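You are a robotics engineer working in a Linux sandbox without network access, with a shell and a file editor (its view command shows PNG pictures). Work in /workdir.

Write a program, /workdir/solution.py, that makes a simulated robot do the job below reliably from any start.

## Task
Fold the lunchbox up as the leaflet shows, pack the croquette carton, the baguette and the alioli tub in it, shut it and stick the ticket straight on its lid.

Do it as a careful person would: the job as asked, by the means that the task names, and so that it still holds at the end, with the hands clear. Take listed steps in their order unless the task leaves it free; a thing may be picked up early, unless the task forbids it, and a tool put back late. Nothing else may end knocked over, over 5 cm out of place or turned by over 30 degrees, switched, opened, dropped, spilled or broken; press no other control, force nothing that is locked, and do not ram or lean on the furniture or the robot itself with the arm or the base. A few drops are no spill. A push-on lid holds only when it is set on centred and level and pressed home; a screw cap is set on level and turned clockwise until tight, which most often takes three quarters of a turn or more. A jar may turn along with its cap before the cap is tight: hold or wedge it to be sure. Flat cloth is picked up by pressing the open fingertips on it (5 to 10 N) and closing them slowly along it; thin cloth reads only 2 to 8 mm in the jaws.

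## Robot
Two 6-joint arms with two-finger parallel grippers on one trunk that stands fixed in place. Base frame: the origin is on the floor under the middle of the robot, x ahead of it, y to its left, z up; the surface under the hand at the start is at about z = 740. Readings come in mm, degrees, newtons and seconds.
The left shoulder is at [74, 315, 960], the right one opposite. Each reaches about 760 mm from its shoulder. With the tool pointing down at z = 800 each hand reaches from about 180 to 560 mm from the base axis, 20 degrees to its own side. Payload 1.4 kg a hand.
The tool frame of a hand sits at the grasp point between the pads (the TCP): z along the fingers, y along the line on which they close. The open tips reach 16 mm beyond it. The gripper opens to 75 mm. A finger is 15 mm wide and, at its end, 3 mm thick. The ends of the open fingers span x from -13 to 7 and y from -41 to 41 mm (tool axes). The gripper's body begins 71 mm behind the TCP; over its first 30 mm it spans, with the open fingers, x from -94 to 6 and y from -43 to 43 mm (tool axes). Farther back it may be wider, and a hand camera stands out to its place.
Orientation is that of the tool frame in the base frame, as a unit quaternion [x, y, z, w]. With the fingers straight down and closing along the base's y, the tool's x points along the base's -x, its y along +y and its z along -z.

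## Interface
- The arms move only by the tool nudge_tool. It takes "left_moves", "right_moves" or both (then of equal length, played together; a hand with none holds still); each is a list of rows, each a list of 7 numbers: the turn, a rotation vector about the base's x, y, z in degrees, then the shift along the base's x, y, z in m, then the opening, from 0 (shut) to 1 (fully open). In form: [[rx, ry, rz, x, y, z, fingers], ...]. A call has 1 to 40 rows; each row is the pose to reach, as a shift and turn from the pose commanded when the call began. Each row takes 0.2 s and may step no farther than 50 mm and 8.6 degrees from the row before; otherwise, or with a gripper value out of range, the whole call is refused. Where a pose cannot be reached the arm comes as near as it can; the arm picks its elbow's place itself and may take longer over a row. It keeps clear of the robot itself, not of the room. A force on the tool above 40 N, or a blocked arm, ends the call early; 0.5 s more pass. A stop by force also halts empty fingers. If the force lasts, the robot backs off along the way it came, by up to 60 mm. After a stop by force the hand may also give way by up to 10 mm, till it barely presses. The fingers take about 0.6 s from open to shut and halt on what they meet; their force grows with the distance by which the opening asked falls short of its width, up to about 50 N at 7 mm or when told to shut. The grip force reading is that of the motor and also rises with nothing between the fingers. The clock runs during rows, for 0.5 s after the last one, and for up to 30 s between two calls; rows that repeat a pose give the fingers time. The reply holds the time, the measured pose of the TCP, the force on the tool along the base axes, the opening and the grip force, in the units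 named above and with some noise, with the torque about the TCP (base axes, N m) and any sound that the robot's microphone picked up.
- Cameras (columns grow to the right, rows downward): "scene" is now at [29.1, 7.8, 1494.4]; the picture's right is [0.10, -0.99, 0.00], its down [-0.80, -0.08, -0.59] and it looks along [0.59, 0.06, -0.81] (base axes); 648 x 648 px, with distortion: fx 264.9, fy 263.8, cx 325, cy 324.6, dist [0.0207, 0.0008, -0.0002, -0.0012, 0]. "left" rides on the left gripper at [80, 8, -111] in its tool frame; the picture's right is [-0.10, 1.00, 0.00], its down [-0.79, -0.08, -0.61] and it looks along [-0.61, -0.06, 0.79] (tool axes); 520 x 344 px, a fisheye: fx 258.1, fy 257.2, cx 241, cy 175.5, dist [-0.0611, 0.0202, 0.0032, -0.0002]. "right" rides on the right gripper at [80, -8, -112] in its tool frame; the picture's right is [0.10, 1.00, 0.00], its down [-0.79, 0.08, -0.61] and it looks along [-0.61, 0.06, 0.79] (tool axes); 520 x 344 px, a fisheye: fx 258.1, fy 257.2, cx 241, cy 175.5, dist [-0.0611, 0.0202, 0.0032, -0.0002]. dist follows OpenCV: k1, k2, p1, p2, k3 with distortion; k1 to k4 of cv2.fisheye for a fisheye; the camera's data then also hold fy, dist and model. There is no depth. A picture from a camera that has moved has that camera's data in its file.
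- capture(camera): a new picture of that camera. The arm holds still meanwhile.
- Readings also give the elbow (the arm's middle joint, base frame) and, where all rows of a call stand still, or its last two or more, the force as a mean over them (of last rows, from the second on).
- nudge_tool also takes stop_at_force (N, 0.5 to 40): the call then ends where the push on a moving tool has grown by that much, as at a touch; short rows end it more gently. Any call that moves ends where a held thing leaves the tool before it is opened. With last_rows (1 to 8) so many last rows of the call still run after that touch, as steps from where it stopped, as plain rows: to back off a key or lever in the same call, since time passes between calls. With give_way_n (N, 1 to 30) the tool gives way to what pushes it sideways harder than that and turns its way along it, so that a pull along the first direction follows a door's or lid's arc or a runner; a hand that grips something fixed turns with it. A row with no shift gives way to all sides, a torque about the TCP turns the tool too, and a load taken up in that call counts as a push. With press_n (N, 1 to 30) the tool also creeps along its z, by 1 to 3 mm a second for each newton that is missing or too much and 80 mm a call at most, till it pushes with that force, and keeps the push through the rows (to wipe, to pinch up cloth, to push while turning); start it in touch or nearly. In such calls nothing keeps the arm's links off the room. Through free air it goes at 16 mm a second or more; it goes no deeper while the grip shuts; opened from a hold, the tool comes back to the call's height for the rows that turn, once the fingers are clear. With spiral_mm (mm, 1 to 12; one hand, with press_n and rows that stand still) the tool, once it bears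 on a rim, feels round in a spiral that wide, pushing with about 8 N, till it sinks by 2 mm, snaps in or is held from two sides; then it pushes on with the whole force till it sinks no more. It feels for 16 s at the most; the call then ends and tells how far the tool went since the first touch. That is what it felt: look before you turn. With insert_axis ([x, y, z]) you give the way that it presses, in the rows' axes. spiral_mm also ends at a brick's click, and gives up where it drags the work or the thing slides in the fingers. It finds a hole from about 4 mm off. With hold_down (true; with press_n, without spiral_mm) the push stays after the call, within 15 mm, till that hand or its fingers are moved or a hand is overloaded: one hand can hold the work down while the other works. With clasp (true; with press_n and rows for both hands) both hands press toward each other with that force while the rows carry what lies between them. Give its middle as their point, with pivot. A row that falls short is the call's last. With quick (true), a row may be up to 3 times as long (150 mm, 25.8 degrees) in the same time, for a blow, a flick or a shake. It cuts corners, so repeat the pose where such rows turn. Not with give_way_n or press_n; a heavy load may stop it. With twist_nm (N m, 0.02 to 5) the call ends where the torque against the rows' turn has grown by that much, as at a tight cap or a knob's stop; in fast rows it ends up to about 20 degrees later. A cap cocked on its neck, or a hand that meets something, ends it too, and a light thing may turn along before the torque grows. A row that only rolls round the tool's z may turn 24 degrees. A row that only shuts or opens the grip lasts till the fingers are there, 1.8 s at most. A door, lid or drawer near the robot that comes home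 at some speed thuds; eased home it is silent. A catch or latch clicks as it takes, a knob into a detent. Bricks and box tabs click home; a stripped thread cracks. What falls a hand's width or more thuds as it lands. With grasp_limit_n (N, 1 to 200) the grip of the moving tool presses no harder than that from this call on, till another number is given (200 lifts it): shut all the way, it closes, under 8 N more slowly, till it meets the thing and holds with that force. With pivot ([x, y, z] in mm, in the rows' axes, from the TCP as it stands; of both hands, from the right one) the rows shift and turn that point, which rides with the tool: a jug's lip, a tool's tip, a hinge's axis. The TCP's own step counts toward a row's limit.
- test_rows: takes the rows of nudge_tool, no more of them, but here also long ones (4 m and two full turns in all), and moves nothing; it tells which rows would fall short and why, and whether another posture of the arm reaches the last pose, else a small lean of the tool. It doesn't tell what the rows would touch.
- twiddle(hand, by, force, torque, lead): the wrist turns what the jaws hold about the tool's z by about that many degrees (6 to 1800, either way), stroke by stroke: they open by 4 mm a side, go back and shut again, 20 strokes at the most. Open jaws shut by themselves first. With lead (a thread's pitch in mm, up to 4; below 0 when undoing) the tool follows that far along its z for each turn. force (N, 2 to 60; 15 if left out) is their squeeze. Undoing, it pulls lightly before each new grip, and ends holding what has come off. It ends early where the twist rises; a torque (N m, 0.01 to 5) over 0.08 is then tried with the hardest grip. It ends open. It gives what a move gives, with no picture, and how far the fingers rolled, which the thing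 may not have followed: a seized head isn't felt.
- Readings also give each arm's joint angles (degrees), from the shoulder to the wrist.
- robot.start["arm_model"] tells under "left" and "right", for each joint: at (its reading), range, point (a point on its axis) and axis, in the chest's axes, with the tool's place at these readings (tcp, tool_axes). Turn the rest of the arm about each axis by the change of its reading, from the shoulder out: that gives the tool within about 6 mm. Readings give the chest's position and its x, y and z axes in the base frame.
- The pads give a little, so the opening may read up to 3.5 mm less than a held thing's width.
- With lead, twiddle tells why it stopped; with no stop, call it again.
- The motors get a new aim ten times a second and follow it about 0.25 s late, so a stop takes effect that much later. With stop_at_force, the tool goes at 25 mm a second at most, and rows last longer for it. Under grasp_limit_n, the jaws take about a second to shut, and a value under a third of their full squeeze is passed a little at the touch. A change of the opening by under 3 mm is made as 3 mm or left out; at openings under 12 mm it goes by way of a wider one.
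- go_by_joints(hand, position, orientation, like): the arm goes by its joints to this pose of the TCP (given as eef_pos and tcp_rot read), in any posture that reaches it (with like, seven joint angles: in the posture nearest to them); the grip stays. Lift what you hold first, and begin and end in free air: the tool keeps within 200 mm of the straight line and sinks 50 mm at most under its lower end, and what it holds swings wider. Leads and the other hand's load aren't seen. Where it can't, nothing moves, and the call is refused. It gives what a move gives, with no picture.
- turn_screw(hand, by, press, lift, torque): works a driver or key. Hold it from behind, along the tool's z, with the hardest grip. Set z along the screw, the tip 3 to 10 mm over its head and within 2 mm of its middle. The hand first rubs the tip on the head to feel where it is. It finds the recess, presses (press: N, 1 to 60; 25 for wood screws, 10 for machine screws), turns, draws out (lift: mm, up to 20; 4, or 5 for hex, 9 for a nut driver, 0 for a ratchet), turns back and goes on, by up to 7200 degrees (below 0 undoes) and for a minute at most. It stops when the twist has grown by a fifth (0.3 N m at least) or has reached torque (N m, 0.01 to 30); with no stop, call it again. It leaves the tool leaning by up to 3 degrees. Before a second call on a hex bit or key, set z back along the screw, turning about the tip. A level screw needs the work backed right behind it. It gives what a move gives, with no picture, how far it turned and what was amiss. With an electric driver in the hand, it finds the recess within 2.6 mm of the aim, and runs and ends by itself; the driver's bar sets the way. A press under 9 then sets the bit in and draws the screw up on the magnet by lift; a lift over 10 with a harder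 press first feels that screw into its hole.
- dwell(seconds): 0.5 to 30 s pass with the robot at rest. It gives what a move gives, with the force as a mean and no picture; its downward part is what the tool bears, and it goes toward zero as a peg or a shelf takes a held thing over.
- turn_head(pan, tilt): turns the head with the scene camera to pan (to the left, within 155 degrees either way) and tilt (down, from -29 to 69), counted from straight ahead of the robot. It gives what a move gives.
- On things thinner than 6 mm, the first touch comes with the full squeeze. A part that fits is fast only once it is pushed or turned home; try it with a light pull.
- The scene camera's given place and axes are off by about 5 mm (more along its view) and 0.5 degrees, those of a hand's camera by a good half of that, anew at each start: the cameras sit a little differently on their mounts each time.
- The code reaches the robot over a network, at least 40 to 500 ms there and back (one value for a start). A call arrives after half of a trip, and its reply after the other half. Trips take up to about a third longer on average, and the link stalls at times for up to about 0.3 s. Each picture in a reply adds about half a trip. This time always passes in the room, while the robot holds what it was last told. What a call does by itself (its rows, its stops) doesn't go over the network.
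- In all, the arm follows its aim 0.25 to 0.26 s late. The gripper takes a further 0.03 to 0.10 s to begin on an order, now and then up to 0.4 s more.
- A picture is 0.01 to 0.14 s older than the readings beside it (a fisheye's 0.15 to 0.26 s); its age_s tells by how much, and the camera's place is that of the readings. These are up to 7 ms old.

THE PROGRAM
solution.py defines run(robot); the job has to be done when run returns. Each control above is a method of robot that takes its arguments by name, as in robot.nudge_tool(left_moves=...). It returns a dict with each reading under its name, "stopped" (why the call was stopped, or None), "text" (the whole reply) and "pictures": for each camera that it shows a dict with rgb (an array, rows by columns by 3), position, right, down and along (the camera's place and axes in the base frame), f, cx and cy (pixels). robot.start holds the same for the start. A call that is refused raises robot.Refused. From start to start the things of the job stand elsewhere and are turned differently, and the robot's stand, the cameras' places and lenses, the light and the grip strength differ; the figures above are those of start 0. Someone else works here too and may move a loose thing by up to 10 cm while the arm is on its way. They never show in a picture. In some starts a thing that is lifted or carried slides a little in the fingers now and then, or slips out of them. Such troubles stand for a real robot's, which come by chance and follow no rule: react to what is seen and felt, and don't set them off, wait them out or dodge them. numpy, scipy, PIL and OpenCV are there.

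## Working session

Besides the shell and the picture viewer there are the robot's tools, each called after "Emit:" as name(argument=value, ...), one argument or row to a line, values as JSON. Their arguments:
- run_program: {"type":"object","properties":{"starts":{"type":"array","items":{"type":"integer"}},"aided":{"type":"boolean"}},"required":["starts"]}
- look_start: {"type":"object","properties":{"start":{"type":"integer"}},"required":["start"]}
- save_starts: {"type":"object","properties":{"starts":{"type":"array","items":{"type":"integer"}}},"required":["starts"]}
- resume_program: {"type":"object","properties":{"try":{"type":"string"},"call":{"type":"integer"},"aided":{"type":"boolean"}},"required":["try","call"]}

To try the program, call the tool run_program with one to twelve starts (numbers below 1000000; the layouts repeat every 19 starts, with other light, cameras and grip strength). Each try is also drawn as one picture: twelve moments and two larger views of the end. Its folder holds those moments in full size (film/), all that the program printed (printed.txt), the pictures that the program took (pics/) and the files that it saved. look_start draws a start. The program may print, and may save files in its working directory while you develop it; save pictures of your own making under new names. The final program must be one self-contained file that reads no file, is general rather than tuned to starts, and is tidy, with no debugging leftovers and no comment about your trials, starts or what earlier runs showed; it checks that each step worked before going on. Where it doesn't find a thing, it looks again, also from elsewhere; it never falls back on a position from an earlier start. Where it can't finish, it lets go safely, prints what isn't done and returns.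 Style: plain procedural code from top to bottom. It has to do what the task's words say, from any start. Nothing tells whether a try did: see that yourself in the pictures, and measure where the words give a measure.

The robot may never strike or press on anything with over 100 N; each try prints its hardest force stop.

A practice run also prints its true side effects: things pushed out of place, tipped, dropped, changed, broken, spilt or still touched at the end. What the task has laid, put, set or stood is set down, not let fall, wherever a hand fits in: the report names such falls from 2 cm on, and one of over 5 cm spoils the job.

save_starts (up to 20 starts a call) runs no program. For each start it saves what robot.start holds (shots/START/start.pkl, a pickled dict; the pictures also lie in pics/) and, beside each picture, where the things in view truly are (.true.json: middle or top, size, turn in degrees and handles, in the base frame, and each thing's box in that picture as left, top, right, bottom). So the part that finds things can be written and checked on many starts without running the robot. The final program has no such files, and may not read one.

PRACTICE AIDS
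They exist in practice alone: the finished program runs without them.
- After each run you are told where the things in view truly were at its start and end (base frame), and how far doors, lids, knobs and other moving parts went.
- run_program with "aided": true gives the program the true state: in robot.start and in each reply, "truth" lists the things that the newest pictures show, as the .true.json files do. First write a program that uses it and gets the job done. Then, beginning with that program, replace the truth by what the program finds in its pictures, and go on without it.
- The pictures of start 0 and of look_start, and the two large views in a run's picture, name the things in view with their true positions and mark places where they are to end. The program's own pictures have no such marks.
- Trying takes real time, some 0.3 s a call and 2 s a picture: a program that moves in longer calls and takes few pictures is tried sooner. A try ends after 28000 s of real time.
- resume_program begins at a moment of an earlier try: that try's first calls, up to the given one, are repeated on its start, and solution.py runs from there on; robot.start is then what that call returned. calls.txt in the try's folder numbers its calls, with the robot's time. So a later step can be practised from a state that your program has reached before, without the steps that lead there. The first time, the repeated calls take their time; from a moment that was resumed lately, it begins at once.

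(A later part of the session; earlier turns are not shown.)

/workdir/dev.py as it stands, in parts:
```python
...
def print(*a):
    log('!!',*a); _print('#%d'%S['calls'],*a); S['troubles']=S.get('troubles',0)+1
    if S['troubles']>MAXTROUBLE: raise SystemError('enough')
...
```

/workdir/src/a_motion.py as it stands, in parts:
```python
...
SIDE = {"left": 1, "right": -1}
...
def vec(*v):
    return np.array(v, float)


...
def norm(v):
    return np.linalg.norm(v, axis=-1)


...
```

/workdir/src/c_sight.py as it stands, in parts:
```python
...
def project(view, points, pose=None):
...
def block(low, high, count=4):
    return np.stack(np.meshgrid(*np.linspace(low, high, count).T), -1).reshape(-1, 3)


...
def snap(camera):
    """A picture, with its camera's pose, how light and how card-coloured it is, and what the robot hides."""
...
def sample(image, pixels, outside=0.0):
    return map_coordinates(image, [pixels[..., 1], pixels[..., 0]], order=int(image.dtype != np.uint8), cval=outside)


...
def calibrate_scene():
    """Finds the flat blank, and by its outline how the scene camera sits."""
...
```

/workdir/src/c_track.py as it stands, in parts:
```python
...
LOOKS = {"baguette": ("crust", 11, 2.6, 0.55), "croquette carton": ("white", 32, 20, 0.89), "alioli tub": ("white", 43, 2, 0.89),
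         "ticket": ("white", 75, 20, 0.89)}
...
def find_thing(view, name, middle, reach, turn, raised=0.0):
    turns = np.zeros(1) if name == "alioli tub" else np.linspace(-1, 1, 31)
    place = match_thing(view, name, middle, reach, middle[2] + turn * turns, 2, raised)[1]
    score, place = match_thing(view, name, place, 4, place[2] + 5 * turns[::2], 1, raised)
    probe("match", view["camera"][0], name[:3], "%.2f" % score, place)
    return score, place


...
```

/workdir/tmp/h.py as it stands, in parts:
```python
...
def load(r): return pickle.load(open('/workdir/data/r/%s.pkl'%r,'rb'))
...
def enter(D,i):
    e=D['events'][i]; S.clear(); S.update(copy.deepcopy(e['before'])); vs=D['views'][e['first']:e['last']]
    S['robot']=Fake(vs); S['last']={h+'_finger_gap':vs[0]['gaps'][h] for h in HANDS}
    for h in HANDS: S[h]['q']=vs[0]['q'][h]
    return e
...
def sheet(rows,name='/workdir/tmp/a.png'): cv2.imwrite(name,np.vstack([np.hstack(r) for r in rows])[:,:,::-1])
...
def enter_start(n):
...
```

```bash
cd /workdir && for n in 2 8 9 10 11 12; do cp runs/086_start$n/data.pkl data/r/086_$n.pkl; done; python3 tmp/lg.py '086_start2' 15 40; python3 tmp/lg.py '086_start9' 18,19 50
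```

```text
## 086_start2
===== 15 pack the croquette carton #517
match #518 s cro 0.85 [374,-35,93]
things e48 #520 s1.09 s1.08 cro[723,188,0] err[-3,-1,0] z16 t0 ali[735,334,0] err[-4,-3,0] z22 t0
spot e49 #523 l1.08 cro[723,193,1] err[-3,4,1] z16 t0
spot e50 #526 l0.79 cro[723,193,1] err[-3,4,1] z16 t0
spot e51 #533 l0.71 cro[723,193,1] err[-3,4,1] z16 t0
spot e52 #539 l0.74 s0.57 cro[723,193,1] err[-3,4,1] z16 t0
!! pack the croquette carton: the croquette carton has moved
guess #552 0.12017679 0.9008379888268156 | [-1,0,0]
survey e53 #552 [399,-2,1] q0.90 | ERR [1,0,0] LI87 LT93 RI87 RT93
match #553 s cro 0.83 [374,-36,92]
things e54 #555 s1.09 s1.08 cro[723,188,0] err[-3,-1,0] z16 t0 ali[735,334,0] err[-4,-3,0] z22 t0
spot e55 #558 l1.08 cro[723,193,1] err[-3,4,1] z16 t0
spot e56 #561 l0.83 cro[723,193,1] err[-3,4,1] z16 t0
spot e57 #566 l0.69 cro[723,193,1] err[-3,4,1] z16 t0
spot e58 #574 l0.71 s0.57 cro[723,193,1] err[-3,4,1] z16 t0
!! pack the croquette carton: the croquette carton has moved
guess #587 0.1206753 0.8962131837307152 | [-2,-1,0]
survey e59 #587 [399,-2,1] q0.90 | ERR [2,1,0]
match #588 s cro 0.83 [374,-36,92]
things e60 #590 s1.09 s1.08 cro[723,188,0] err[-3,-1,0] z16 t0 ali[735,334,0] err[-4,-3,0] z22 t0
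spot e61 #593 l1.08 cro[723,193,1] err[-3,4,1] z16 t0
spot e62 #596 l0.84 cro[723,193,1] err[-3,4,1] z16 t0
spot e63 #603 l0.70 cro[723,193,1] err[-3,4,1] z16 t0
spot e64 #611 l0.71 s0.57 cro[723,193,1] err[-3,4,1] z16 t0
!! pack the croquette carton: the croquette carton has moved
## 086_start9
===== 18 crease the lid #757
lid 12 #763 r [52,1,175]e[-3,1,-6] r1F[2,-2,6] g 0.0 | [1,0,0] LI86 LT94 LW85 lid9 RT93 RW86 tuck87
lid 25 #765 r [30,-1,169]e[1,-1,-4] r1F[2,1,5] g 0.0 | [1,0,0] lid21 tuck83
lid 40 #767 r [3,-1,154]e[1,-1,-1] r0F[-2,-1,8] g 0.0 | [1,0,0] lid35
lid 60 #770 r [-25,-1,121]e[0,-1,-3] r1F[1,-1,4] g 0.0 | [1,0,0] LW88 lid57
lid 81 #773 r [-38,0,85]e[2,0,0] r1F[1,1,3] g 0.0 | [1,-1,0] lid78 RI87 RW89 LI.
look e60 #778 [404,0,2] moved [1,0,0] q0.88 | ERR [0,0,0] LI87 lid45
in box bag[32,-13] y4 z18 t0 cro[-16,-31] y1 z19 t0 ali[-13,54] y59 z25 t0
===== 19 shut the lid #778
astride #784 r [-24,-8,135]e[-2,-3,-1] r1F[0,0,2] g 70.1 | lid42
lid 45 #787 r [-18,-4,119]e[2,1,2] r1F[-3,-3,0] g 56.4 | [1,0,0] tuck102
lid 54 #789 r [-24,-3,101]e[-1,2,-2] r1F[2,1,1] g 49.7 | [3,1,0] lid57 tuck110 LI.
lid 59 #790 r [-24,-6,96]e[2,-1,1] r1F[0,2,1] g 49.0 | [5,0,1]
lid 64 #791 r [-27,-5,92]e[3,0,1] r0F[1,1,1] g 44.9 | [3,0,0] lid61 tuck117
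lid 70 #792 r [-40,-7,80]e[-3,-2,-6] r2F[2,2,1] g 39.8 | [-4,-3,-1] LI86 lid71
lid 73 #795 r [-58,-6,84]e[1,-1,2] r1F[0,-2,1] g 66.0 | [-6,-3,-1] lid68 tuck103 LI.
lid 81 #797 r [-66,-6,65]e[-3,-1,-5] r1F[1,2,4] g 66.0 | [-7,-3,-2] LI86 lid82 tuck97
lid 89 #799 r [-66,-6,60]e[-2,-1,3] r1F[-1,-1,3] g 65.8 | [-7,-3,-2] lid86 tuck94
pressed #800 r [-70,-8,49]e[-6,-3,-7] r2F[0,0,16] g 66.2 | [-7,-3,-2] lid91 tuck89
look e61 #805 [397,-4,0] moved [-7,-3,-2] q0.93 | ERR [-1,0,-1] tuck-7 lid83
in box cro[-16,-31] y1 z19 t0 ali[-13,55] y59 z25 t0
!! shut the lid: it did not take
guess #818 0.11998611 0.958966565349544 | tuck97
survey e62 #818 [398,-4,1] moved [1,0,1] q0.96 | ERR [0,0,0] tuck+7 tuck104
astride #824 r [-59,-15,51]e[-10,-10,-16] r4F[-1,0,3] g 69.8 | tuck96
lid 84 #827 r [-40,-8,49]e[-4,-3,-4] r1F[-3,-1,0] g 55.9 | [5,1,0] lid87 tuck92
lid 85 #828 r [-31,-4,50]e[0,1,-2] r2F[-2,0,2] g 49.4 | [19,3,1] lid90
lid 59 #832 r [-25,-6,91]e[2,-1,-4] r1F[0,0,0] g 49.4 | [24,4,0]
lid 64 #833 r [-36,-11,84]e[-5,-6,-7] r2F[2,0,-1] g 45.4 | [24,4,0]
lid 70 #834 r [-44,-10,76]e[-7,-5,-10] r3F[2,1,0] g 39.4 | [24,4,0]
lid 73 #837 r [-62,-4,82]e[-3,1,-1] r1F[-2,-2,0] g 66.5 | [24,4,0]
lid 81 #839 r [-63,-5,71]e[-1,0,1] r1F[0,1,1] g 66.5 | [24,4,0]
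lid 89 #841 r [-64,-7,54]e[0,-2,-3] r1F[-1,-1,4] g 66.5 | [24,4,1]
pressed #842 r [-72,-8,48]e[-8,-3,-8] r2F[0,0,15] g 66.7 | [24,3,1] tuck88
look e63 #847 [422,0,1] moved [24,3,0] q0.96 | ERR [0,0,0]
in box cro[-18,-29] y-0 z19 t0
```

```bash
cd /workdir && grep -h "spot e" runs/08[236]_*/log.txt | sed 's/  */ /g' | cut -c1-110 | awk '{printf "%s\n",$0}' | sed 's/ spot e[0-9]* #[0-9]*//' | head -150 | paste - - | cut -c1-170
```

```text
 l1.70 bag[525 310 -71] err[-0.3 -2.5 0.1] z15 t0	 l1.69 bag[525 310 -71] err[-0.3 -2.5 -0.2] z15 t0
 l1.68 bag[525 310 -71] err[-0.3 -2.5 0.1] z15 t0	 l1.66 bag[525 310 -71] err[-0.3 -2.5 -0.2] z15 t0
 l1.73 bag[300 411 56] err[ 2.8 1.7 -0.4] z15 t0	 l1.71 bag[300 412 56] err[ 2.8 2.7 -0.8] z15 t0
 l1.69 bag[300 412 56] err[ 2.8 2.7 -0.4] z15 t0	 l1.63 bag[301 414 56] err[ 3.8 4.7 -0.8] z15 t0
 l1.09 cro[555 353 -30] err[ 2.5 -1.6 -0.3] z16 t0	 l1.08 cro[555 353 -30] err[ 2.5 -1.6 -0.6] z16 t0
 l1.08 cro[555 353 -31] err[ 2.5 -1.6 -1. ] z16 t0	 l1.06 cro[555 353 -30] err[ 2.5 -1.6 -0.5] z16 t0
 l1.10 ali[427 374 0] err[ 1.6 -0.9 -0. ] z22 t0	 l1.09 ali[427 374 0] err[ 1.6 -0.9 -0. ] z22 t0
 l1.08 ali[427 374 0] err[ 1.6 -0.9 -0. ] z22 t0	 l1.07 ali[427 374 0] err[ 1.6 -0.9 -0. ] z22 t0
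 r1.04 tic[ 402 -321 15] err[-0.9 0.2 0. ] z75 t0	 l1.73 bag[474 378 14] err[ 1.6 -1.8 -0.3] z15 t0
 l1.72 bag[474 376 13] err[ 1.6 -3.8 -0.6] z15 t0	 l1.70 bag[475 377 14] err[ 2.6 -2.8 -0.3] z15 t0
 l1.66 bag[475 379 13] err[ 2.6 -0.8 -0.6] z15 t0	 l1.73 bag[477 372 20] err[ 1.6 -1.8 -0.1] z15 t0
 l1.72 bag[477 370 20] err[ 1.6 -3.8 -0.5] z15 t0	 l1.70 bag[477 370 19] err[ 1.6 -3.8 -0.8] z15 t0
 l1.65 bag[479 373 20] err[ 3.6 -0.8 -0.3] z15 t0	 l1.09 cro[619 344 -4] err[ 1.6 -3.8 0. ] z16 t0
 l1.07 cro[619 344 -4] err[ 1.6 -3.8 0.3] z16 t0	 l1.07 cro[620 344 -4] err[ 2.6 -3.8 0. ] z16 t0
 l1.03 cro[622 344 -4] err[ 4.6 -3.8 0.3] z16 t0	 l1.09 ali[661 522 0] err[ 0.6 -4.8 -0. ] z22 t0
 l1.06 ali[662 522 0] err[ 1.6 -4.8 -0. ] z22 t0	 l1.03 ali[662 522 0] err[ 1.6 -4.8 -0. ] z22 t0
 l0.87 s0.58 ali[662 522 0] err[ 1.6 -4.8 -0. ] z22 t0	 l1.09 ali[662 522 0] err[ 1.6 -4.8 -0. ] z22 t0
 l1.05 ali[662 522 0] err[ 1.6 -4.8 -0. ] z22 t0	 l1.04 ali[662 522 0] err[ 1.6 -4.8 -0. ] z22 t0
 l0.95 ali[662 522 0] err[ 1.6 -4.8 -0. ] z22 t0	 l1.10 ali[516 241 0] err[-1.3 -1.8 -0. ] z22 t0
 l1.07 ali[515 240 0] err[-2.3 -2.8 -0. ] z22 t0	 l1.02 ali[515 240 0] err[-2.3 -2.8 -0. ] z22 t0
 l0.99 ali[515 240 0] err[-2.3 -2.8 -0. ] z22 t0	 l1.71 bag[462 195 -85] err[ 0.4 -5.1 -0.4] z15 t0
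 l1.69 bag[461 195 -86] err[-0.6 -5.1 -0.8] z15 t0	 l1.69 bag[461 195 -85] err[-0.6 -5.1 -0.4] z15 t0
 l1.66 bag[461 195 -86] err[-0.6 -5.1 -0.8] z15 t0	 l1.73 bag[545 325 -12] err[ 1.1 -1.8 0.4] z15 t0
 l1.72 bag[544 325 -12] err[ 0.1 -1.8 0. ] z15 t0	 l1.70 bag[545 324 -12] err[ 1.1 -2.8 -0.3] z15 t0
 l1.68 bag[546 324 -12] err[ 2.1 -2.8 0. ] z15 t0	 l1.10 cro[622 213 -13] err[-1.9 -0.9 -0.7] z16 t0
 l1.08 cro[622 213 -12] err[-1.9 -0.9 -0.4] z16 t0	 l1.07 cro[622 214 -13] err[-1.9 0.1 -0.7] z16 t0
 l1.03 cro[622 215 -12] err[-1.9 1.1 -0.4] z16 t0	 l1.10 ali[483 491 0] err[-1.7 -1.7 0. ] z22 t0
 l1.09 ali[484 492 0] err[-0.7 -0.7 0. ] z22 t0	 l1.09 ali[483 493 0] err[-1.7 0.3 0. ] z22 t0
 l1.08 ali[483 494 0] err[-1.7 1.3 0. ] z22 t0	 r1.05 tic[ 485 -318 9] err[-0.4 -0.7 0.4] z75 t0
 l1.09 cro[709 229 13] err[-4. 3.1 -0.2] z16 t0	 l1.05 cro[707 228 14] err[-6. 2.1 0.1] z16 t0
 l0.98 cro[707 228 14] err[-6. 2.1 0.1] z16 t0	 l0.87 cro[707 228 14] err[-6. 2.1 0.1] z16 t0
 l1.70 bag[528 275 -91] err[-0.6 -0.2 0.3] z15 t0	 l1.68 bag[528 276 -91] err[-0.6 0.8 -0.1] z15 t0
 l1.68 bag[528 277 -91] err[-0.6 1.8 -0.4] z15 t0	 l1.64 bag[528 277 -91] err[-0.6 1.8 -0.1] z15 t0
 l0.49 s1.05 cro[445 444 -89] err[-1. -1.9 0.1] z16 t0	 l0.37 s0.97 cro[445 444 -89] err[-1. -1.9 0.1] z16 t0
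 l0.48 s0.94 cro[445 444 -89] err[-1. -1.9 0.1] z16 t0	 l0.51 s0.85 cro[445 444 -89] err[-1. -1.9 0.1] z16 t0
 l1.10 ali[592 486 0] err[-0.9 -1.4 0. ] z22 t0	 l1.08 ali[592 485 0] err[-0.9 -2.4 0. ] z22 t0
 l1.08 ali[592 485 0] err[-0.9 -2.4 0. ] z22 t0	 l1.07 ali[592 486 0] err[-0.9 -1.4 0. ] z22 t0
 r1.05 tic[ 366 -393 8] err[ 1.3 0.4 -0.2] z75 t0	 l1.73 bag[435 224 37] err[0.6 1.4 0.1] z15 t0
 l1.72 bag[435 225 38] err[0.6 2.4 0.4] z15 t0	 l1.71 bag[435 225 37] err[0.6 2.4 0.1] z15 t0
 l1.66 bag[436 225 38] err[1.6 2.4 0.4] z15 t0	 l1.04 cro[589 176 -87] err[ 1.4 -1.3 -0.6] z16 t0
 l0.98 cro[589 176 -87] err[ 1.4 -1.3 -0.6] z16 t0	 l0.96 cro[589 176 -87] err[ 1.4 -1.3 -0.6] z16 t0
 l0.96 cro[589 176 -87] err[ 1.4 -1.3 -0.6] z16 t0	 l1.74 bag[497 300 0] err[ 1. 0.1 -0.9] z15 t0
 l1.71 bag[498 302 1] err[ 2. 2.1 -0.5] z15 t0	 l1.69 bag[499 302 0] err[ 3. 2.1 -0.9] z15 t0
 l1.66 bag[499 301 0] err[ 3. 1.1 -1.2] z15 t0	 l1.09 cro[440 379 -1] err[-0.6 -0.6 -0.9] z16 t0
 l1.08 cro[439 381 0] err[-1.6 1.4 -0.6] z16 t0	 l1.07 cro[439 382 0] err[-1.6 2.4 -0.1] z16 t0
 l1.03 cro[440 382 0] err[-0.6 2.4 -0.3] z16 t0	 l1.06 ali[681 323 0] err[-0.9 0.2 -0. ] z22 t0
 l0.91 ali[681 323 0] err[-0.9 0.2 -0. ] z22 t0	 l0.88 ali[681 323 0] err[-0.9 0.2 -0. ] z22 t0
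 l0.87 ali[681 323 0] err[-0.9 0.2 -0. ] z22 t0	 l1.11 ali[504 240 0] err[-1.3 0.1 -0. ] z22 t0
 l1.09 ali[505 242 0] err[-0.3 2.1 -0. ] z22 t0	 l1.08 ali[505 242 0] err[-0.3 2.1 -0. ] z22 t0
 l1.06 ali[505 241 0] err[-0.3 1.1 -0. ] z22 t0	 r1.07 tic[ 516 -352 39] err[-2.2 -2. 0.2] z75 t0
 l0.81 cro[393 237 -76] err[-2. -0.2 -0.1] z16 t0	 l0.66 cro[393 237 -76] err[-2. -0.2 -0.1] z16 t0
 l0.62 cro[393 237 -76] err[-2. -0.2 -0.1] z16 t0	 l0.61 cro[393 237 -76] err[-2. -0.2 -0.1] z16 t0
 l1.73 bag[586 192 -1] err[2.1 1.5 0.4] z15 t0	 l1.71 bag[585 193 0] err[1.1 2.5 0.7] z15 t0
 l1.70 bag[586 193 -1] err[2.1 2.5 0.4] z15 t0	 l1.67 bag[586 193 -1] err[2.1 2.5 0.1] z15 t0
 l1.72 bag[502 402 2] err[-0.7 0.2 -0.2] z15 t0	 l1.72 bag[502 402 1] err[-0.7 0.2 -0.5] z15 t0
 l1.70 bag[502 401 1] err[-0.7 -0.8 -0.9] z15 t0	 l1.67 bag[503 400 1] err[ 0.3 -1.8 -0.5] z15 t0
 l1.09 cro[414 301 -1] err[-2.3 -0.2 -0.6] z16 t0	 l1.07 cro[413 302 0] err[-3.3 0.8 -0.3] z16 t0
 l1.06 cro[413 303 0] err[-3.3 1.8 0.1] z16 t0	 l1.03 cro[413 303 0] err[-3.3 1.8 0.5] z16 t0
 l1.09 cro[411 302 -2] err[-2.3 -0.2 0.2] z16 t0	 l1.07 cro[410 303 -2] err[-3.3 0.8 0.5] z16 t0
 l1.06 cro[409 304 -1] err[-4.3 1.8 0.9] z16 t0	 l1.01 cro[409 303 -1] err[-4.3 0.8 1.2] z16 t0
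 l1.10 ali[529 263 0] err[-3.1 1.3 0. ] z22 t0	 l1.09 ali[529 264 0] err[-3.1 2.3 0. ] z22 t0
 l1.06 ali[529 264 0] err[-3.1 2.3 0. ] z22 t0	 l1.04 ali[528 263 0] err[-4.1 1.3 0. ] z22 t0
 r1.05 tic[ 555 -403 -28] err[0.4 3.4 0.2] z75 t0	 l1.70 bag[525 311 -71] err[-0.4 -1.5 0.1] z15 t0
 l1.69 bag[525 310 -71] err[-0.4 -2.5 -0.2] z15 t0	 l1.68 bag[525 310 -71] err[-0.4 -2.5 0.1] z15 t0
 l1.65 bag[525 309 -71] err[-0.4 -3.5 -0.2] z15 t0	 l1.72 bag[503 319 0] err[-0.4 -1.4 0.2] z15 t0
 l1.71 bag[503 319 0] err[-0.4 -1.4 -0.2] z15 t0	 l1.70 bag[503 319 0] err[-0.4 -1.4 -0.5] z15 t0
 l1.67 bag[504 319 0] err[ 0.6 -1.4 -0.2] z15 t0	 l1.08 cro[723 193 1] err[-2.9 3.7 0.6] z16 t0
 l0.79 cro[723 193 1] err[-2.9 3.7 0.6] z16 t0	 l0.71 cro[723 193 1] err[-2.9 3.7 0.6] z16 t0
 l0.74 s0.57 cro[723 193 1] err[-2.9 3.7 0.6] z16 t0	 l1.08 cro[723 193 1] err[-2.9 3.7 0.6] z16 t0
 l0.83 cro[723 193 1] err[-2.9 3.7 0.6] z16 t0	 l0.69 cro[723 193 1] err[-2.9 3.7 0.6] z16 t0
 l0.71 s0.57 cro[723 193 1] err[-2.9 3.7 0.6] z16 t0	 l1.08 cro[723 193 1] err[-2.9 3.7 0.6] z16 t0
 l0.84 cro[723 193 1] err[-2.9 3.7 0.6] z16 t0	 l0.70 cro[723 193 1] err[-2.9 3.7 0.6] z16 t0
 l0.71 s0.57 cro[723 193 1] err[-2.9 3.7 0.6] z16 t0	 l1.09 cro[709 229 13] err[-4.1 2.4 -0.3] z16 t0
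 l1.07 cro[708 229 14] err[-5.1 2.4 0.1] z16 t0	 l0.97 cro[708 229 14] err[-5.1 2.4 0.1] z16 t0
 l0.90 cro[708 229 14] err[-5.1 2.4 0.1] z16 t0	 l1.72 bag[502 310 -2] err[-0.6 -2.1 0.1] z15 t0
```

```bash
cd /workdir && cat src/c_sight.py | sed -n 1,110p; grep -n "l0.49 s1.05\|l0.81 cro\[393" runs/08[236]_*/log.txt | cut -c1-90; ls data/r
```

```text
# ---------------------------------------------------------------- seeing

def project(view, points, pose=None):
    p, R = pose or view["pose"]
    x, y, z = ((points - p) @ R).T
    k = view["dist"]
    if view["model"] == "fisheye":
        r = np.hypot(x, y) + 1e-9
        angle = np.arctan2(r, z)
        scale = angle * np.polyval([*k[::-1], 1], angle ** 2) / r
        x, y = x * scale, y * scale
    else:
        x, y = x / np.maximum(z, 1), y / np.maximum(z, 1)
        r2 = x * x + y * y
        scale = np.polyval([k[4], k[1], k[0], 1], np.minimum(r2, 4)) + 2 * k[2] * y + 2 * k[3] * x
        x, y = x * scale + k[3] * r2, y * scale + k[2] * r2
    return np.c_[view["f"] * x + view["cx"], view["fy"] * y + view["cy"]]


def camera_pose(view, calibration=None):
    camera = view["camera"]
    c = S[camera]["calibration"] if calibration is None else calibration
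    if camera == "scene":
        return view["position"] + view["axes"] @ c[3:], view["axes"] @ rot(c[:3])
    (p, R), (shift, turn) = true_chain(camera, view["q"], c)[:2], S[camera]["mount"]
    return p + R @ (shift - TIP + c[9:12]), R @ rot(c[6:9]) @ turn


def block(low, high, count=4):
    return np.stack(np.meshgrid(*np.linspace(low, high, count).T), -1).reshape(-1, 3)


def hand_shapes(gap):
    """Clouds of points in the tool's frame for the two fingers, their rail, the wrist, the camera's stalk and the camera."""
    half, rail = gap / 2, max(45, gap / 2 + 18)
    finger = np.concatenate([block((max(z - 19, -80), half, z), (7, half + min(8 - 0.3 * z, 24), z), 2) for z in np.linspace(-70, 16, 7)])
    return [finger, finger * [1, -1, 1], block((-96, -rail, -100), (7, rail, -69)), block((-76, -32, -240), (-12, 32, -85)),
            block((-10, -10, -132), (75, 10, -108)), block((70, -26, -136), (106, 26, -100))]


def robot_parts(camera):
    """Clouds of points whose hulls cover the robot."""
    parts = []
    for hand in HANDS:
        p, R, joints, axes = true_chain(hand, S[hand]["q"])
        parts += [(shape - TIP) @ R.T + p for shape in hand_shapes(gap_of(hand))[:3 if hand == camera else 6]]
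        arm = [*joints[1:3], joints[2] + 60 * unit(cross(joints[3] - joints[2], axes[2])), *joints[3:5]]
        if hand != camera:
            parts += [np.concatenate([block(q - 33, q + 33, 2) for q in np.linspace(a, b, 5)]) for a, b in zip(arm, arm[1:])]
    return parts + [block((-100, y, 850), (160, y + 100, 868)) for y in range(-500, 500, 100)]


def snap(camera):
    """A picture, with its camera's pose, how light and how card-coloured it is, and what the robot hides."""
    view = dict(S["robot"].capture(camera=camera)["pictures"][camera], camera=camera, q=S[camera].get("q"))
    view["axes"] = camera_axes(view)
    view["pose"] = eye, axes = camera_pose(view)
    red, green, blue = np.log(cv2.GaussianBlur(view["rgb"].astype(np.float32), (0, 0), 0.7) + 3).transpose(2, 0, 1)
    hidden = cv2.morphologyEx(np.uint8(view["rgb"].max(2) < 20), cv2.MORPH_OPEN, np.ones((5, 5)))
    for part in robot_parts(camera):
        part = part[unit(part - eye) @ axes[:, 2] > 0.2]
        if len(part) > 2:
            cv2.fillConvexPoly(hidden, cv2.convexHull(np.int32(project(view, part).round())), 1)
    tone, margin = green - blue - 0.45 * (red - green), 9 if camera in HANDS else 3
    return dict(view, light=green, white=blue, tone=tone, crust=tone + 0.15 * green, hidden=cv2.dilate(hidden, np.ones((margin, margin))))


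def sample(image, pixels, outside=0.0):
    return map_coordinates(image, [pixels[..., 1], pixels[..., 0]], order=int(image.dtype != np.uint8), cval=outside)


def plan_view(view, key, low, high, height, step):
    """The picture laid on a level plane, its rows along x and its columns along y, and where it is clear."""
    x, y = np.meshgrid(np.arange(low[0], high[0], step), np.arange(low[1], high[1], step), indexing="ij")
    pixels = project(view, np.c_[x.ravel(), y.ravel(), np.full(x.size, TABLE + height)]).reshape(*x.shape, 2)
    return sample(view[key], pixels), 1 - sample(view["hidden"], pixels, 1).astype(np.float32)


def find_steps(view, key, pixels, normals, reach, least, either=False):
    """For each pixel, how far along its normal the picture falls off, and whether it does so clearly."""
    offsets = np.arange(-reach - 3, reach + 3.1, 0.5)
    line = pixels[:, None] + offsets[:, None] * normals[:, None]
    beside = (normals[:, ::-1] * [1, -1])[:, None]
    profile = sum(sample(view[key], line + k * beside) for k in (-1, 0, 1)) / 3
    clear = sample(view["hidden"], line, 1) == 0
    fall = (profile[:, :-6] - profile[:, 6:]) * (clear[:, :-6] & clear[:, 6:])
    fall, offsets = np.abs(fall) if either else fall, offsets[3:-3]
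    best = np.argmax((np.minimum(fall, 2 * least + 0.2 * fall) * np.exp(-0.35 * (offsets / reach) ** 2))[:, 3:-3], 1) + 3
    near = np.take_along_axis(fall, best[:, None] + np.arange(-3, 4), 1)
    weights = np.maximum(near - 0.6 * near[:, 3:4], 0) + 1e-9
    shown = clear[:, clear.shape[1] // 2]
    return offsets[best] + 0.5 * weights @ np.arange(-3, 4) / weights.sum(1), (near[:, 3] > least) & shown, shown


def picture_normals(view, points, tangents, outward, pose=None):
    pixels = project(view, points, pose)
    normals = unit(project(view, points + tangents, pose) - pixels)[:, ::-1] * [1, -1]
    return pixels, normals * np.sign(((project(view, points + outward, pose) - pixels) * normals).sum(1))[:, None]


def match_box(view, pose, frames, reach):
    """Pairs the rims that stand out against the background with the steps in colour near them."""
    points = box_rims(frames)
    outward = np.concatenate([o @ R.T for (_, o), (R, _) in zip(RIMS, frames)])
    faces = np.concatenate([np.tile(R[:, 2], (len(o), 1)) for (_, o), (R, _) in zip(RIMS, frames)])
    tangents = cross(faces, outward)
    away = unit(cross(unit(points - pose[0]), tangents))
    away *= np.sign((away * outward).sum(1))[:, None]
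runs/086_start10/log.txt:155:  spot e38 #519 l0.49 s1.05  cro[445 444 -89] err[-1.  -1.9  
072_0.pkl
072_1.pkl
072_13.pkl
072_16.pkl
072_2.pkl
072_5.pkl
073_1.pkl
073_2.pkl
073_5.pkl
074_0.pkl
074_13.pkl
074_16.pkl
074_5.pkl
078_5.pkl
080_5.pkl
081_5.pkl
082_0.pkl
082_1.pkl
082_13.pkl
082_16.pkl
083_2.pkl
083_3.pkl
083_4.pkl
083_6.pkl
083_7.pkl
083_8.pkl
086_10.pkl
086_11.pkl
086_12.pkl
086_2.pkl
086_8.pkl
086_9.pkl
```

```bash
cd /workdir && grep -n "l0.81 *cro\[393" runs/08[236]_*/log.txt | cut -c1-70; cat > tmp/t11.py <<'E'
exec(open('/workdir/tmp/h.py').read())
rows=[]
for r,es in (('086_2',(49,50,52)),('086_10',(38,39,41))):
    D=load(r); row=[]
    for i in es:
        e=enter(D,i); v=snap('left'); im=v['rgb'].copy()
        cs,_=cv2.findContours(v['hidden'],cv2.RETR_LIST,cv2.CHAIN_APPROX_NONE); cv2.drawContours(im,cs,-1,(0,120,255),1)
        row.append(im[::-1,::-1])
    rows.append(row)
sheet(rows)
E
OMP_NUM_THREADS=1 python3 tmp/t11.py
```

```text
runs/086_start12/log.txt:13:  spot e2 #68 l0.81  cro[393 237 -76] err[
```

View /workdir/tmp/a.png

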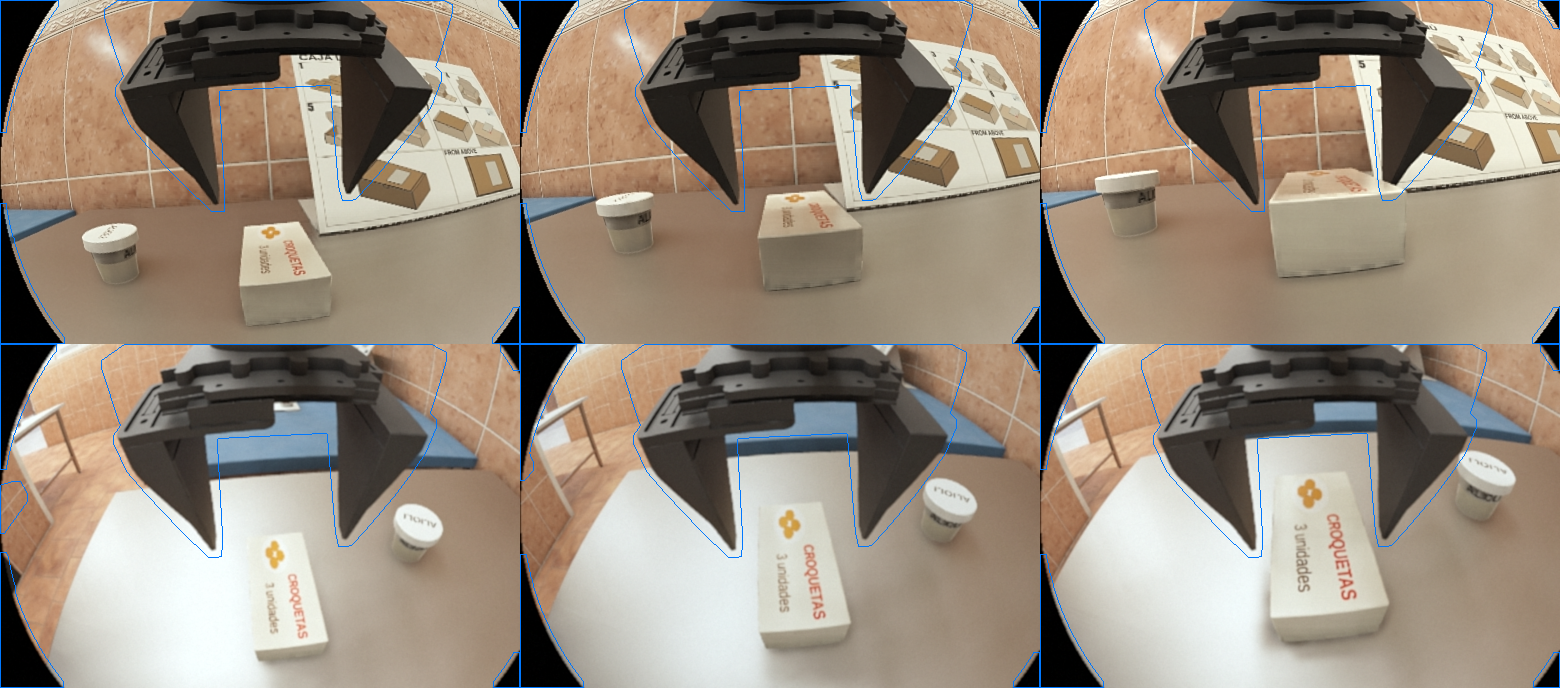

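```bash
cd /workdir && ls shots | sort -n | tr '\n' ' '; ls tmp/*.py | tr '\n' ' '; cat tmp/ed.py; sed -n 110,204p src/c_sight.py
```

```text
0 1 2 3 4 5 6 7 8 9 10 11 12 13 14 15 16 17 18 tmp/armfit.py tmp/c1.py tmp/c2.py tmp/c3.py tmp/c4.py tmp/c5.py tmp/d.py tmp/d2.py tmp/dry2.py tmp/e.py tmp/e1.py tmp/e2.py tmp/e3.py tmp/e4.py tmp/e5.py tmp/ed.py tmp/fit0.py tmp/h.py tmp/k.py tmp/lay.py tmp/lay2.py tmp/lg.py tmp/lid_old1.py tmp/lid_old2.py tmp/m.py tmp/mock.py tmp/pe.py tmp/q.py tmp/r.py tmp/r1.py tmp/reach.py tmp/sheet.py tmp/steps_main.py tmp/steps_old1.py tmp/steps_old2.py tmp/steps_old3.py tmp/t.py tmp/t1.py tmp/t10.py tmp/t11.py tmp/t2.py tmp/t3.py tmp/t4.py tmp/t5.py tmp/t6.py tmp/t7.py tmp/t8.py tmp/t9.py tmp/tour.py tmp/tour2.py tmp/tourfit.py tmp/v.py tmp/x1.py import re,glob
def sub(name,new):
    for f in glob.glob('/workdir/src/*.py'):
        s=open(f).read(); m=re.search(r'^def %s\(.*?(?=^\S|\Z)'%name,s,re.S|re.M)
        if m:
            s=s[:m.start()]+(new.strip('\n')+'\n\n\n' if new.strip() else '')+s[m.end():]; open(f,'w').write(s.rstrip('\n')+'\n'); return
    raise SystemExit('no def '+name)
def rep(old,new,count=1):
    hits=[f for f in glob.glob('/workdir/src/*.py')+['/workdir/dev.py'] if old in open(f).read()]
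    n=sum(open(f).read().count(old) for f in hits)
    if n!=count: raise SystemExit('%d hits for %r'%(n,old))
    for f in hits: s=open(f).read(); open(f,'w').write(s.replace(old,new))
    away *= np.sign((away * outward).sum(1))[:, None]
    thickness = 1.5 * faces * np.clip(5 * (faces * away).sum(1), -1, 1)[:, None]
    free = (points - pose[0]) @ pose[1][:, 2] > 30
    for beyond in (2.5, 7):
        free &= first_hit(frames, pose[0], points + beyond * away - pose[0])[1] < 0
    index = np.flatnonzero(free)
    pixels, normals = picture_normals(view, (points + thickness)[index], tangents[index], away[index], pose)
    offsets, found, shown = find_steps(view, "tone", pixels, normals, reach, 0.045)
    return dict(index=index[found], thickness=thickness[index[found]], normals=normals[found],
                pixels=(pixels + (offsets[:, None] + 0.25) * normals)[found], shown=shown.sum())


def box_errors(view, pose, points, match):
    return ((project(view, points[match["index"]] + match["thickness"], pose) - match["pixels"]) * match["normals"]).sum(1)


def improve(errors, x, spread, scale):
    """Two robust least-squares steps for unknowns x that are thought to lie within spread of zero."""
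    for _ in range(2):
        e = errors(x)
        J = np.array([(errors(x + d) - e) / 0.01 for d in 0.01 * np.eye(len(x))])
        weighted = J * 0.15 / (scale ** 2 + e ** 2)
        x = x - np.linalg.solve(weighted @ J.T + np.diag(spread ** -2.0), weighted @ e + x / spread ** 2)
    return x


def search_box(view, reach, turn):
    """How well and where, so far and so much turned from its last place, the box as it is folded fits the card's colour best."""
    step, best = 5, (0, S["box"])
    low = S["box"][:2] - reach
    tone, clear = plan_view(view, "tone", low - (220, 300), low + 2 * reach + (400, 300), 0, step)
    tone = np.clip(tone, 0.1, 0.24) * clear
    cells = np.stack(np.meshgrid(np.arange(-220, 400, step), np.arange(-300, 300, step), 0, indexing="ij"), -1)[:, :, 0]
    rays = (cells + above(S["box"], 0) - view["pose"][0]).reshape(-1, 3)
    for yaw in S["box"][2] + np.arange(-turn, turn + 1, 3):
        frames = panel_frames(vec(*S["box"][:2], yaw), S["folds"])
        inside = np.float32(first_hit(frames, view["pose"][0], rays)[1] >= 0).reshape(cells.shape[:2])
        score = 0
        for sign, band in ((1, inside - cv2.erode(inside, np.ones((15, 15)))), (-1, cv2.dilate(inside, np.ones((9, 9))) - inside)):
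            count = cv2.matchTemplate(clear, band, cv2.TM_CCORR)
            score = score + sign * cv2.matchTemplate(tone, band, cv2.TM_CCORR) / (count + 1) - (count < 0.5 * band.sum())
        if score.max() > best[0]:
            best = (score.max(), vec(*(low + step * np.array(np.unravel_index(score.argmax(), score.shape))), yaw))
    return best


def calibrate_scene():
    """Finds the flat blank, and by its outline how the scene camera sits."""
    park(*HANDS)
    S["box"] = vec(350, 0, 0)
    view = snap("scene")
    box, x = search_box(view, 300, 48)[1], np.zeros(9)

    def errors(x):
        return box_errors(view, camera_pose(view, x[3:]), box_rims(panel_frames(box + x[:3], {})), match)

    for reach in (6, 4, 2, 2):
        match = match_box(view, camera_pose(view, x[3:]), panel_frames(box + x[:3], {}), reach)
        x = improve(errors, x, vec(50, 50, 10, 0.4, 0.4, 0.4, 3, 3, 8), max(0.5, reach / 6))
    S["box"], S["scene"]["calibration"] = box + x[:3], x[3:]
    require((np.abs(errors(x)) < 1).sum() > max(100, 0.6 * match["shown"]), "the flat lunchbox was not found")
    S["seen"] = (S["box"], {})


# Places from which a hand looks at the blank: ahead, to its own side, height, turn, swing and tilt.
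TOUR = [(-30, 200, 200, 20, 20, 0), (-30, 120, 190, 0, 5, 0), (-40, 0, 110, 0, 0, 0), (10, -30, 130, 0, 30, 12), (0, 60, 120, -40, 15, 0),
        (70, 90, 110, 0, 0, -20), (-20, 100, 130, 0, 40, 0), (-40, 70, 100, 90, 0, 0), (-20, 10, 130, 90, 0, 55), (-40, 50, 130, 90, 25, -25),
        (20, 110, 150, 90, 42, 0), (130, 260, 170, 80, 10, 45), (60, 340, 170, 70, 30, 0), (-60, 280, 160, 50, 10, 0)]


def fit_arm(hand, views):
    frames, x = panel_frames(S["box"], {}), np.zeros(18)
    points = box_rims(frames)

    def errors(x):
        return np.concatenate([box_errors(v, camera_pose(v, USUAL_CALIBRATION + x), points, m) for v, m in zip(views, matches)])

    for reach in (40, 30, 20, 12, 6, 3, 3):
        matches = [match_box(v, camera_pose(v, USUAL_CALIBRATION + x), frames, reach) for v in views]
        x = improve(errors, x, CALIBRATION_SPREAD, max(0.7, reach / 6))
    probe("arm", x.round(1), (np.abs(errors(x)) < 1).sum(), sum(m["shown"] for m in matches))
    require((np.abs(errors(x)) < 1).sum() > 0.5 * sum(m["shown"] for m in matches), "its pictures do not fit the flat lunchbox")
    S[hand].update(calibration=USUAL_CALIBRATION + x, calibrated=True)


def calibrate_arm(hand):
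    """Has the hand look at the flat blank from many places, to learn where its fingertips and camera really are."""
    s, box, views = SIDE[hand], S["box"], []
    centre = vec(np.clip(box[0], 355, 400), np.clip(box[1], -50, 50), TABLE)
    for ahead, aside, height, turn, swing, tilt in TOUR:
        go(hand, way(centre + vec(ahead, s * aside, height), attitude(180 - s * turn, swing, s * tilt), speed=250), way(rows=3))
        views.append(snap(hand))
    calibrate_scene()
    require(norm(S["box"] - box) < 2.5, "the lunchbox was moved meanwhile")
    fit_arm(hand, views)
```

Emit:
save_starts(
  starts=[1000,1001,1002,1003,1004,1005,1006,1007,1008,1009,1010,1011,1012,1013,1014,1015,1016,1017,1018,1019],
)

```text
shots/1000: start.pkl, pics/000_scene.true.json, pics/000_right.true.json, pics/000_left.true.json
shots/1001: start.pkl, pics/000_scene.true.json, pics/000_right.true.json, pics/000_left.true.json
shots/1002: start.pkl, pics/000_scene.true.json, pics/000_right.true.json, pics/000_left.true.json
shots/1003: start.pkl, pics/000_scene.true.json, pics/000_right.true.json, pics/000_left.true.json
shots/1004: start.pkl, pics/000_scene.true.json, pics/000_right.true.json, pics/000_left.true.json
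shots/1005: start.pkl, pics/000_scene.true.json, pics/000_right.true.json, pics/000_left.true.json
shots/1006: start.pkl, pics/000_scene.true.json, pics/000_right.true.json, pics/000_left.true.json
shots/1007: start.pkl, pics/000_scene.true.json, pics/000_right.true.json, pics/000_left.true.json
shots/1008: start.pkl, pics/000_scene.true.json, pics/000_right.true.json, pics/000_left.true.json
shots/1009: start.pkl, pics/000_scene.true.json, pics/000_right.true.json, pics/000_left.true.json
shots/1010: start.pkl, pics/000_scene.true.json, pics/000_right.true.json, pics/000_left.true.json
shots/1011: start.pkl, pics/000_scene.true.json, pics/000_right.true.json, pics/000_left.true.json
shots/1012: start.pkl, pics/000_scene.true.json, pics/000_right.true.json, pics/000_left.true.json
shots/1013: start.pkl, pics/000_scene.true.json, pics/000_right.true.json, pics/000_left.true.json
shots/1014: start.pkl, pics/000_scene.true.json, pics/000_right.true.json, pics/000_left.true.json
shots/1015: start.pkl, pics/000_scene.true.json, pics/000_right.true.json, pics/000_left.true.json
shots/1016: start.pkl, pics/000_scene.true.json, pics/000_right.true.json, pics/000_left.true.json
shots/1017: start.pkl, pics/000_scene.true.json, pics/000_right.true.json, pics/000_left.true.json
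shots/1018: start.pkl, pics/000_scene.true.json, pics/000_right.true.json, pics/000_left.true.json
shots/1019: start.pkl, pics/000_scene.true.json, pics/000_right.true.json, pics/000_left.true.json
```

```bash
cd /workdir && cat > tmp/t12.py <<'E'
exec(open('/workdir/tmp/h.py').read())
def park(*a): pass
ims=[]
for n in map(int,sys.argv[1:]):
    T=enter_start(n); out=[n]
    try: calibrate_scene()
    except Trouble as t: out.append('NOBOX')
    v=snap('scene')
    for name in LOOKS:
        hand = "right" if name == "ticket" else "left"
        s,p=find_thing(v,name,vec(500,300*SIDE[hand],0),320,90)
        if name in T:
            c=np.array(T[name]['centre']); vis=1-sample(v['hidden'],project(v,block(c-(25,25,0),c+(25,25,0))),1).mean()
            out.append('%s %.2f e%.0f v%.1f'%(name[:3],s,norm(p[:2]-c[:2]),vis))
        else: out.append('%s %.2f hidden'%(name[:3],s))
    print(*out,sep=' | '); ims.append(v['rgb'][170:450,120:520])
while len(ims)%4: ims.append(ims[0]*0)
sheet([ims[i:i+4] for i in range(0,len(ims),4)])
E
OMP_NUM_THREADS=1 python3 tmp/t12.py $(seq 1000 1019)
```

```text
1000 | bag 1.57 e3 v1.0 | cro 1.09 e3 v1.0 | ali 1.09 e4 v1.0 | tic 0.58 e362 v0.0
1001 | bag 1.01 e6 v0.2 | cro 0.64 e480 v0.0 | ali 1.09 e9 v1.0 | tic 0.69 e370 v0.0
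1002 | bag 1.28 e9 v0.9 | cro 0.62 e347 v0.0 | ali 0.65 e258 v0.4 | tic 0.49 e352 v0.0
1003 | bag 1.64 e9 v1.0 | cro 1.10 e10 v1.0 | ali 1.10 e12 v1.0 | tic 0.59 e418 v0.0
1004 | bag 1.65 e6 v1.0 | cro 1.06 e5 v1.0 | ali 0.69 e178 v0.2 | tic 0.56 e391 v0.0
1005 | bag 1.45 e5 v0.5 | cro 1.05 e6 v1.0 | ali 1.06 e5 v1.0 | tic 0.60 e338 v0.0
1006 | bag 1.66 e7 v1.0 | cro 1.09 e7 v1.0 | ali 1.08 e9 v1.0 | tic 0.64 e398 v0.0
1007 | bag 1.16 e11 v0.4 | cro 1.09 e6 v1.0 | ali 0.99 e8 v0.7 | tic 0.55 e288 v0.0
1008 | bag 1.54 e8 v1.0 | cro 1.09 e9 v1.0 | ali 1.08 e7 v1.0 | tic 1.09 e9 v1.0
1009 | bag 1.50 e2 v1.0 | cro 1.09 e4 v1.0 | ali 1.09 e5 v1.0 | tic 0.63 e347 v0.0
1010 | bag 1.60 e2 v1.0 | cro 0.84 e0 v0.5 | ali 0.93 e3 v0.6 | tic 0.67 e267 v0.0
1011 | bag 1.63 e14 v1.0 | cro 1.09 e14 v1.0 | ali 1.09 e14 v1.0 | tic 1.09 e16 v1.0
1012 | bag 0.63 e471 v0.0 | cro 0.83 e7 v0.1 | ali 0.90 e272 v0.3 | tic 0.60 e228 v0.0
1013 | bag 1.62 e4 v1.0 | cro 1.10 e3 v1.0 | ali 1.10 e3 v1.0 | tic 0.91 e5 v0.6
1014 | bag 1.55 e7 v1.0 | cro 1.09 e5 v1.0 | ali 1.09 e8 v1.0 | tic 1.09 e3 v1.0
1015 | bag 1.56 e3 v1.0 | cro 1.08 e4 v1.0 | ali 1.08 e5 v1.0 | tic 0.60 e443 v0.0
1016 | bag 1.32 e6 v1.0 | cro 1.08 e6 v1.0 | ali 1.08 e7 v1.0 | tic 0.61 e361 v0.0
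1017 | bag 1.50 e6 v1.0 | cro 1.09 e7 v1.0 | ali 1.09 e6 v1.0 | tic 0.54 e621 v0.0
1018 | bag 1.64 e6 v1.0 | cro 1.09 e6 v1.0 | ali 1.08 e6 v1.0 | tic 0.73 e41 v0.1
1019 | bag 1.48 e9 v1.0 | cro 1.09 e9 v1.0 | ali 1.09 e9 v1.0 | tic 0.65 e467 v0.0
```

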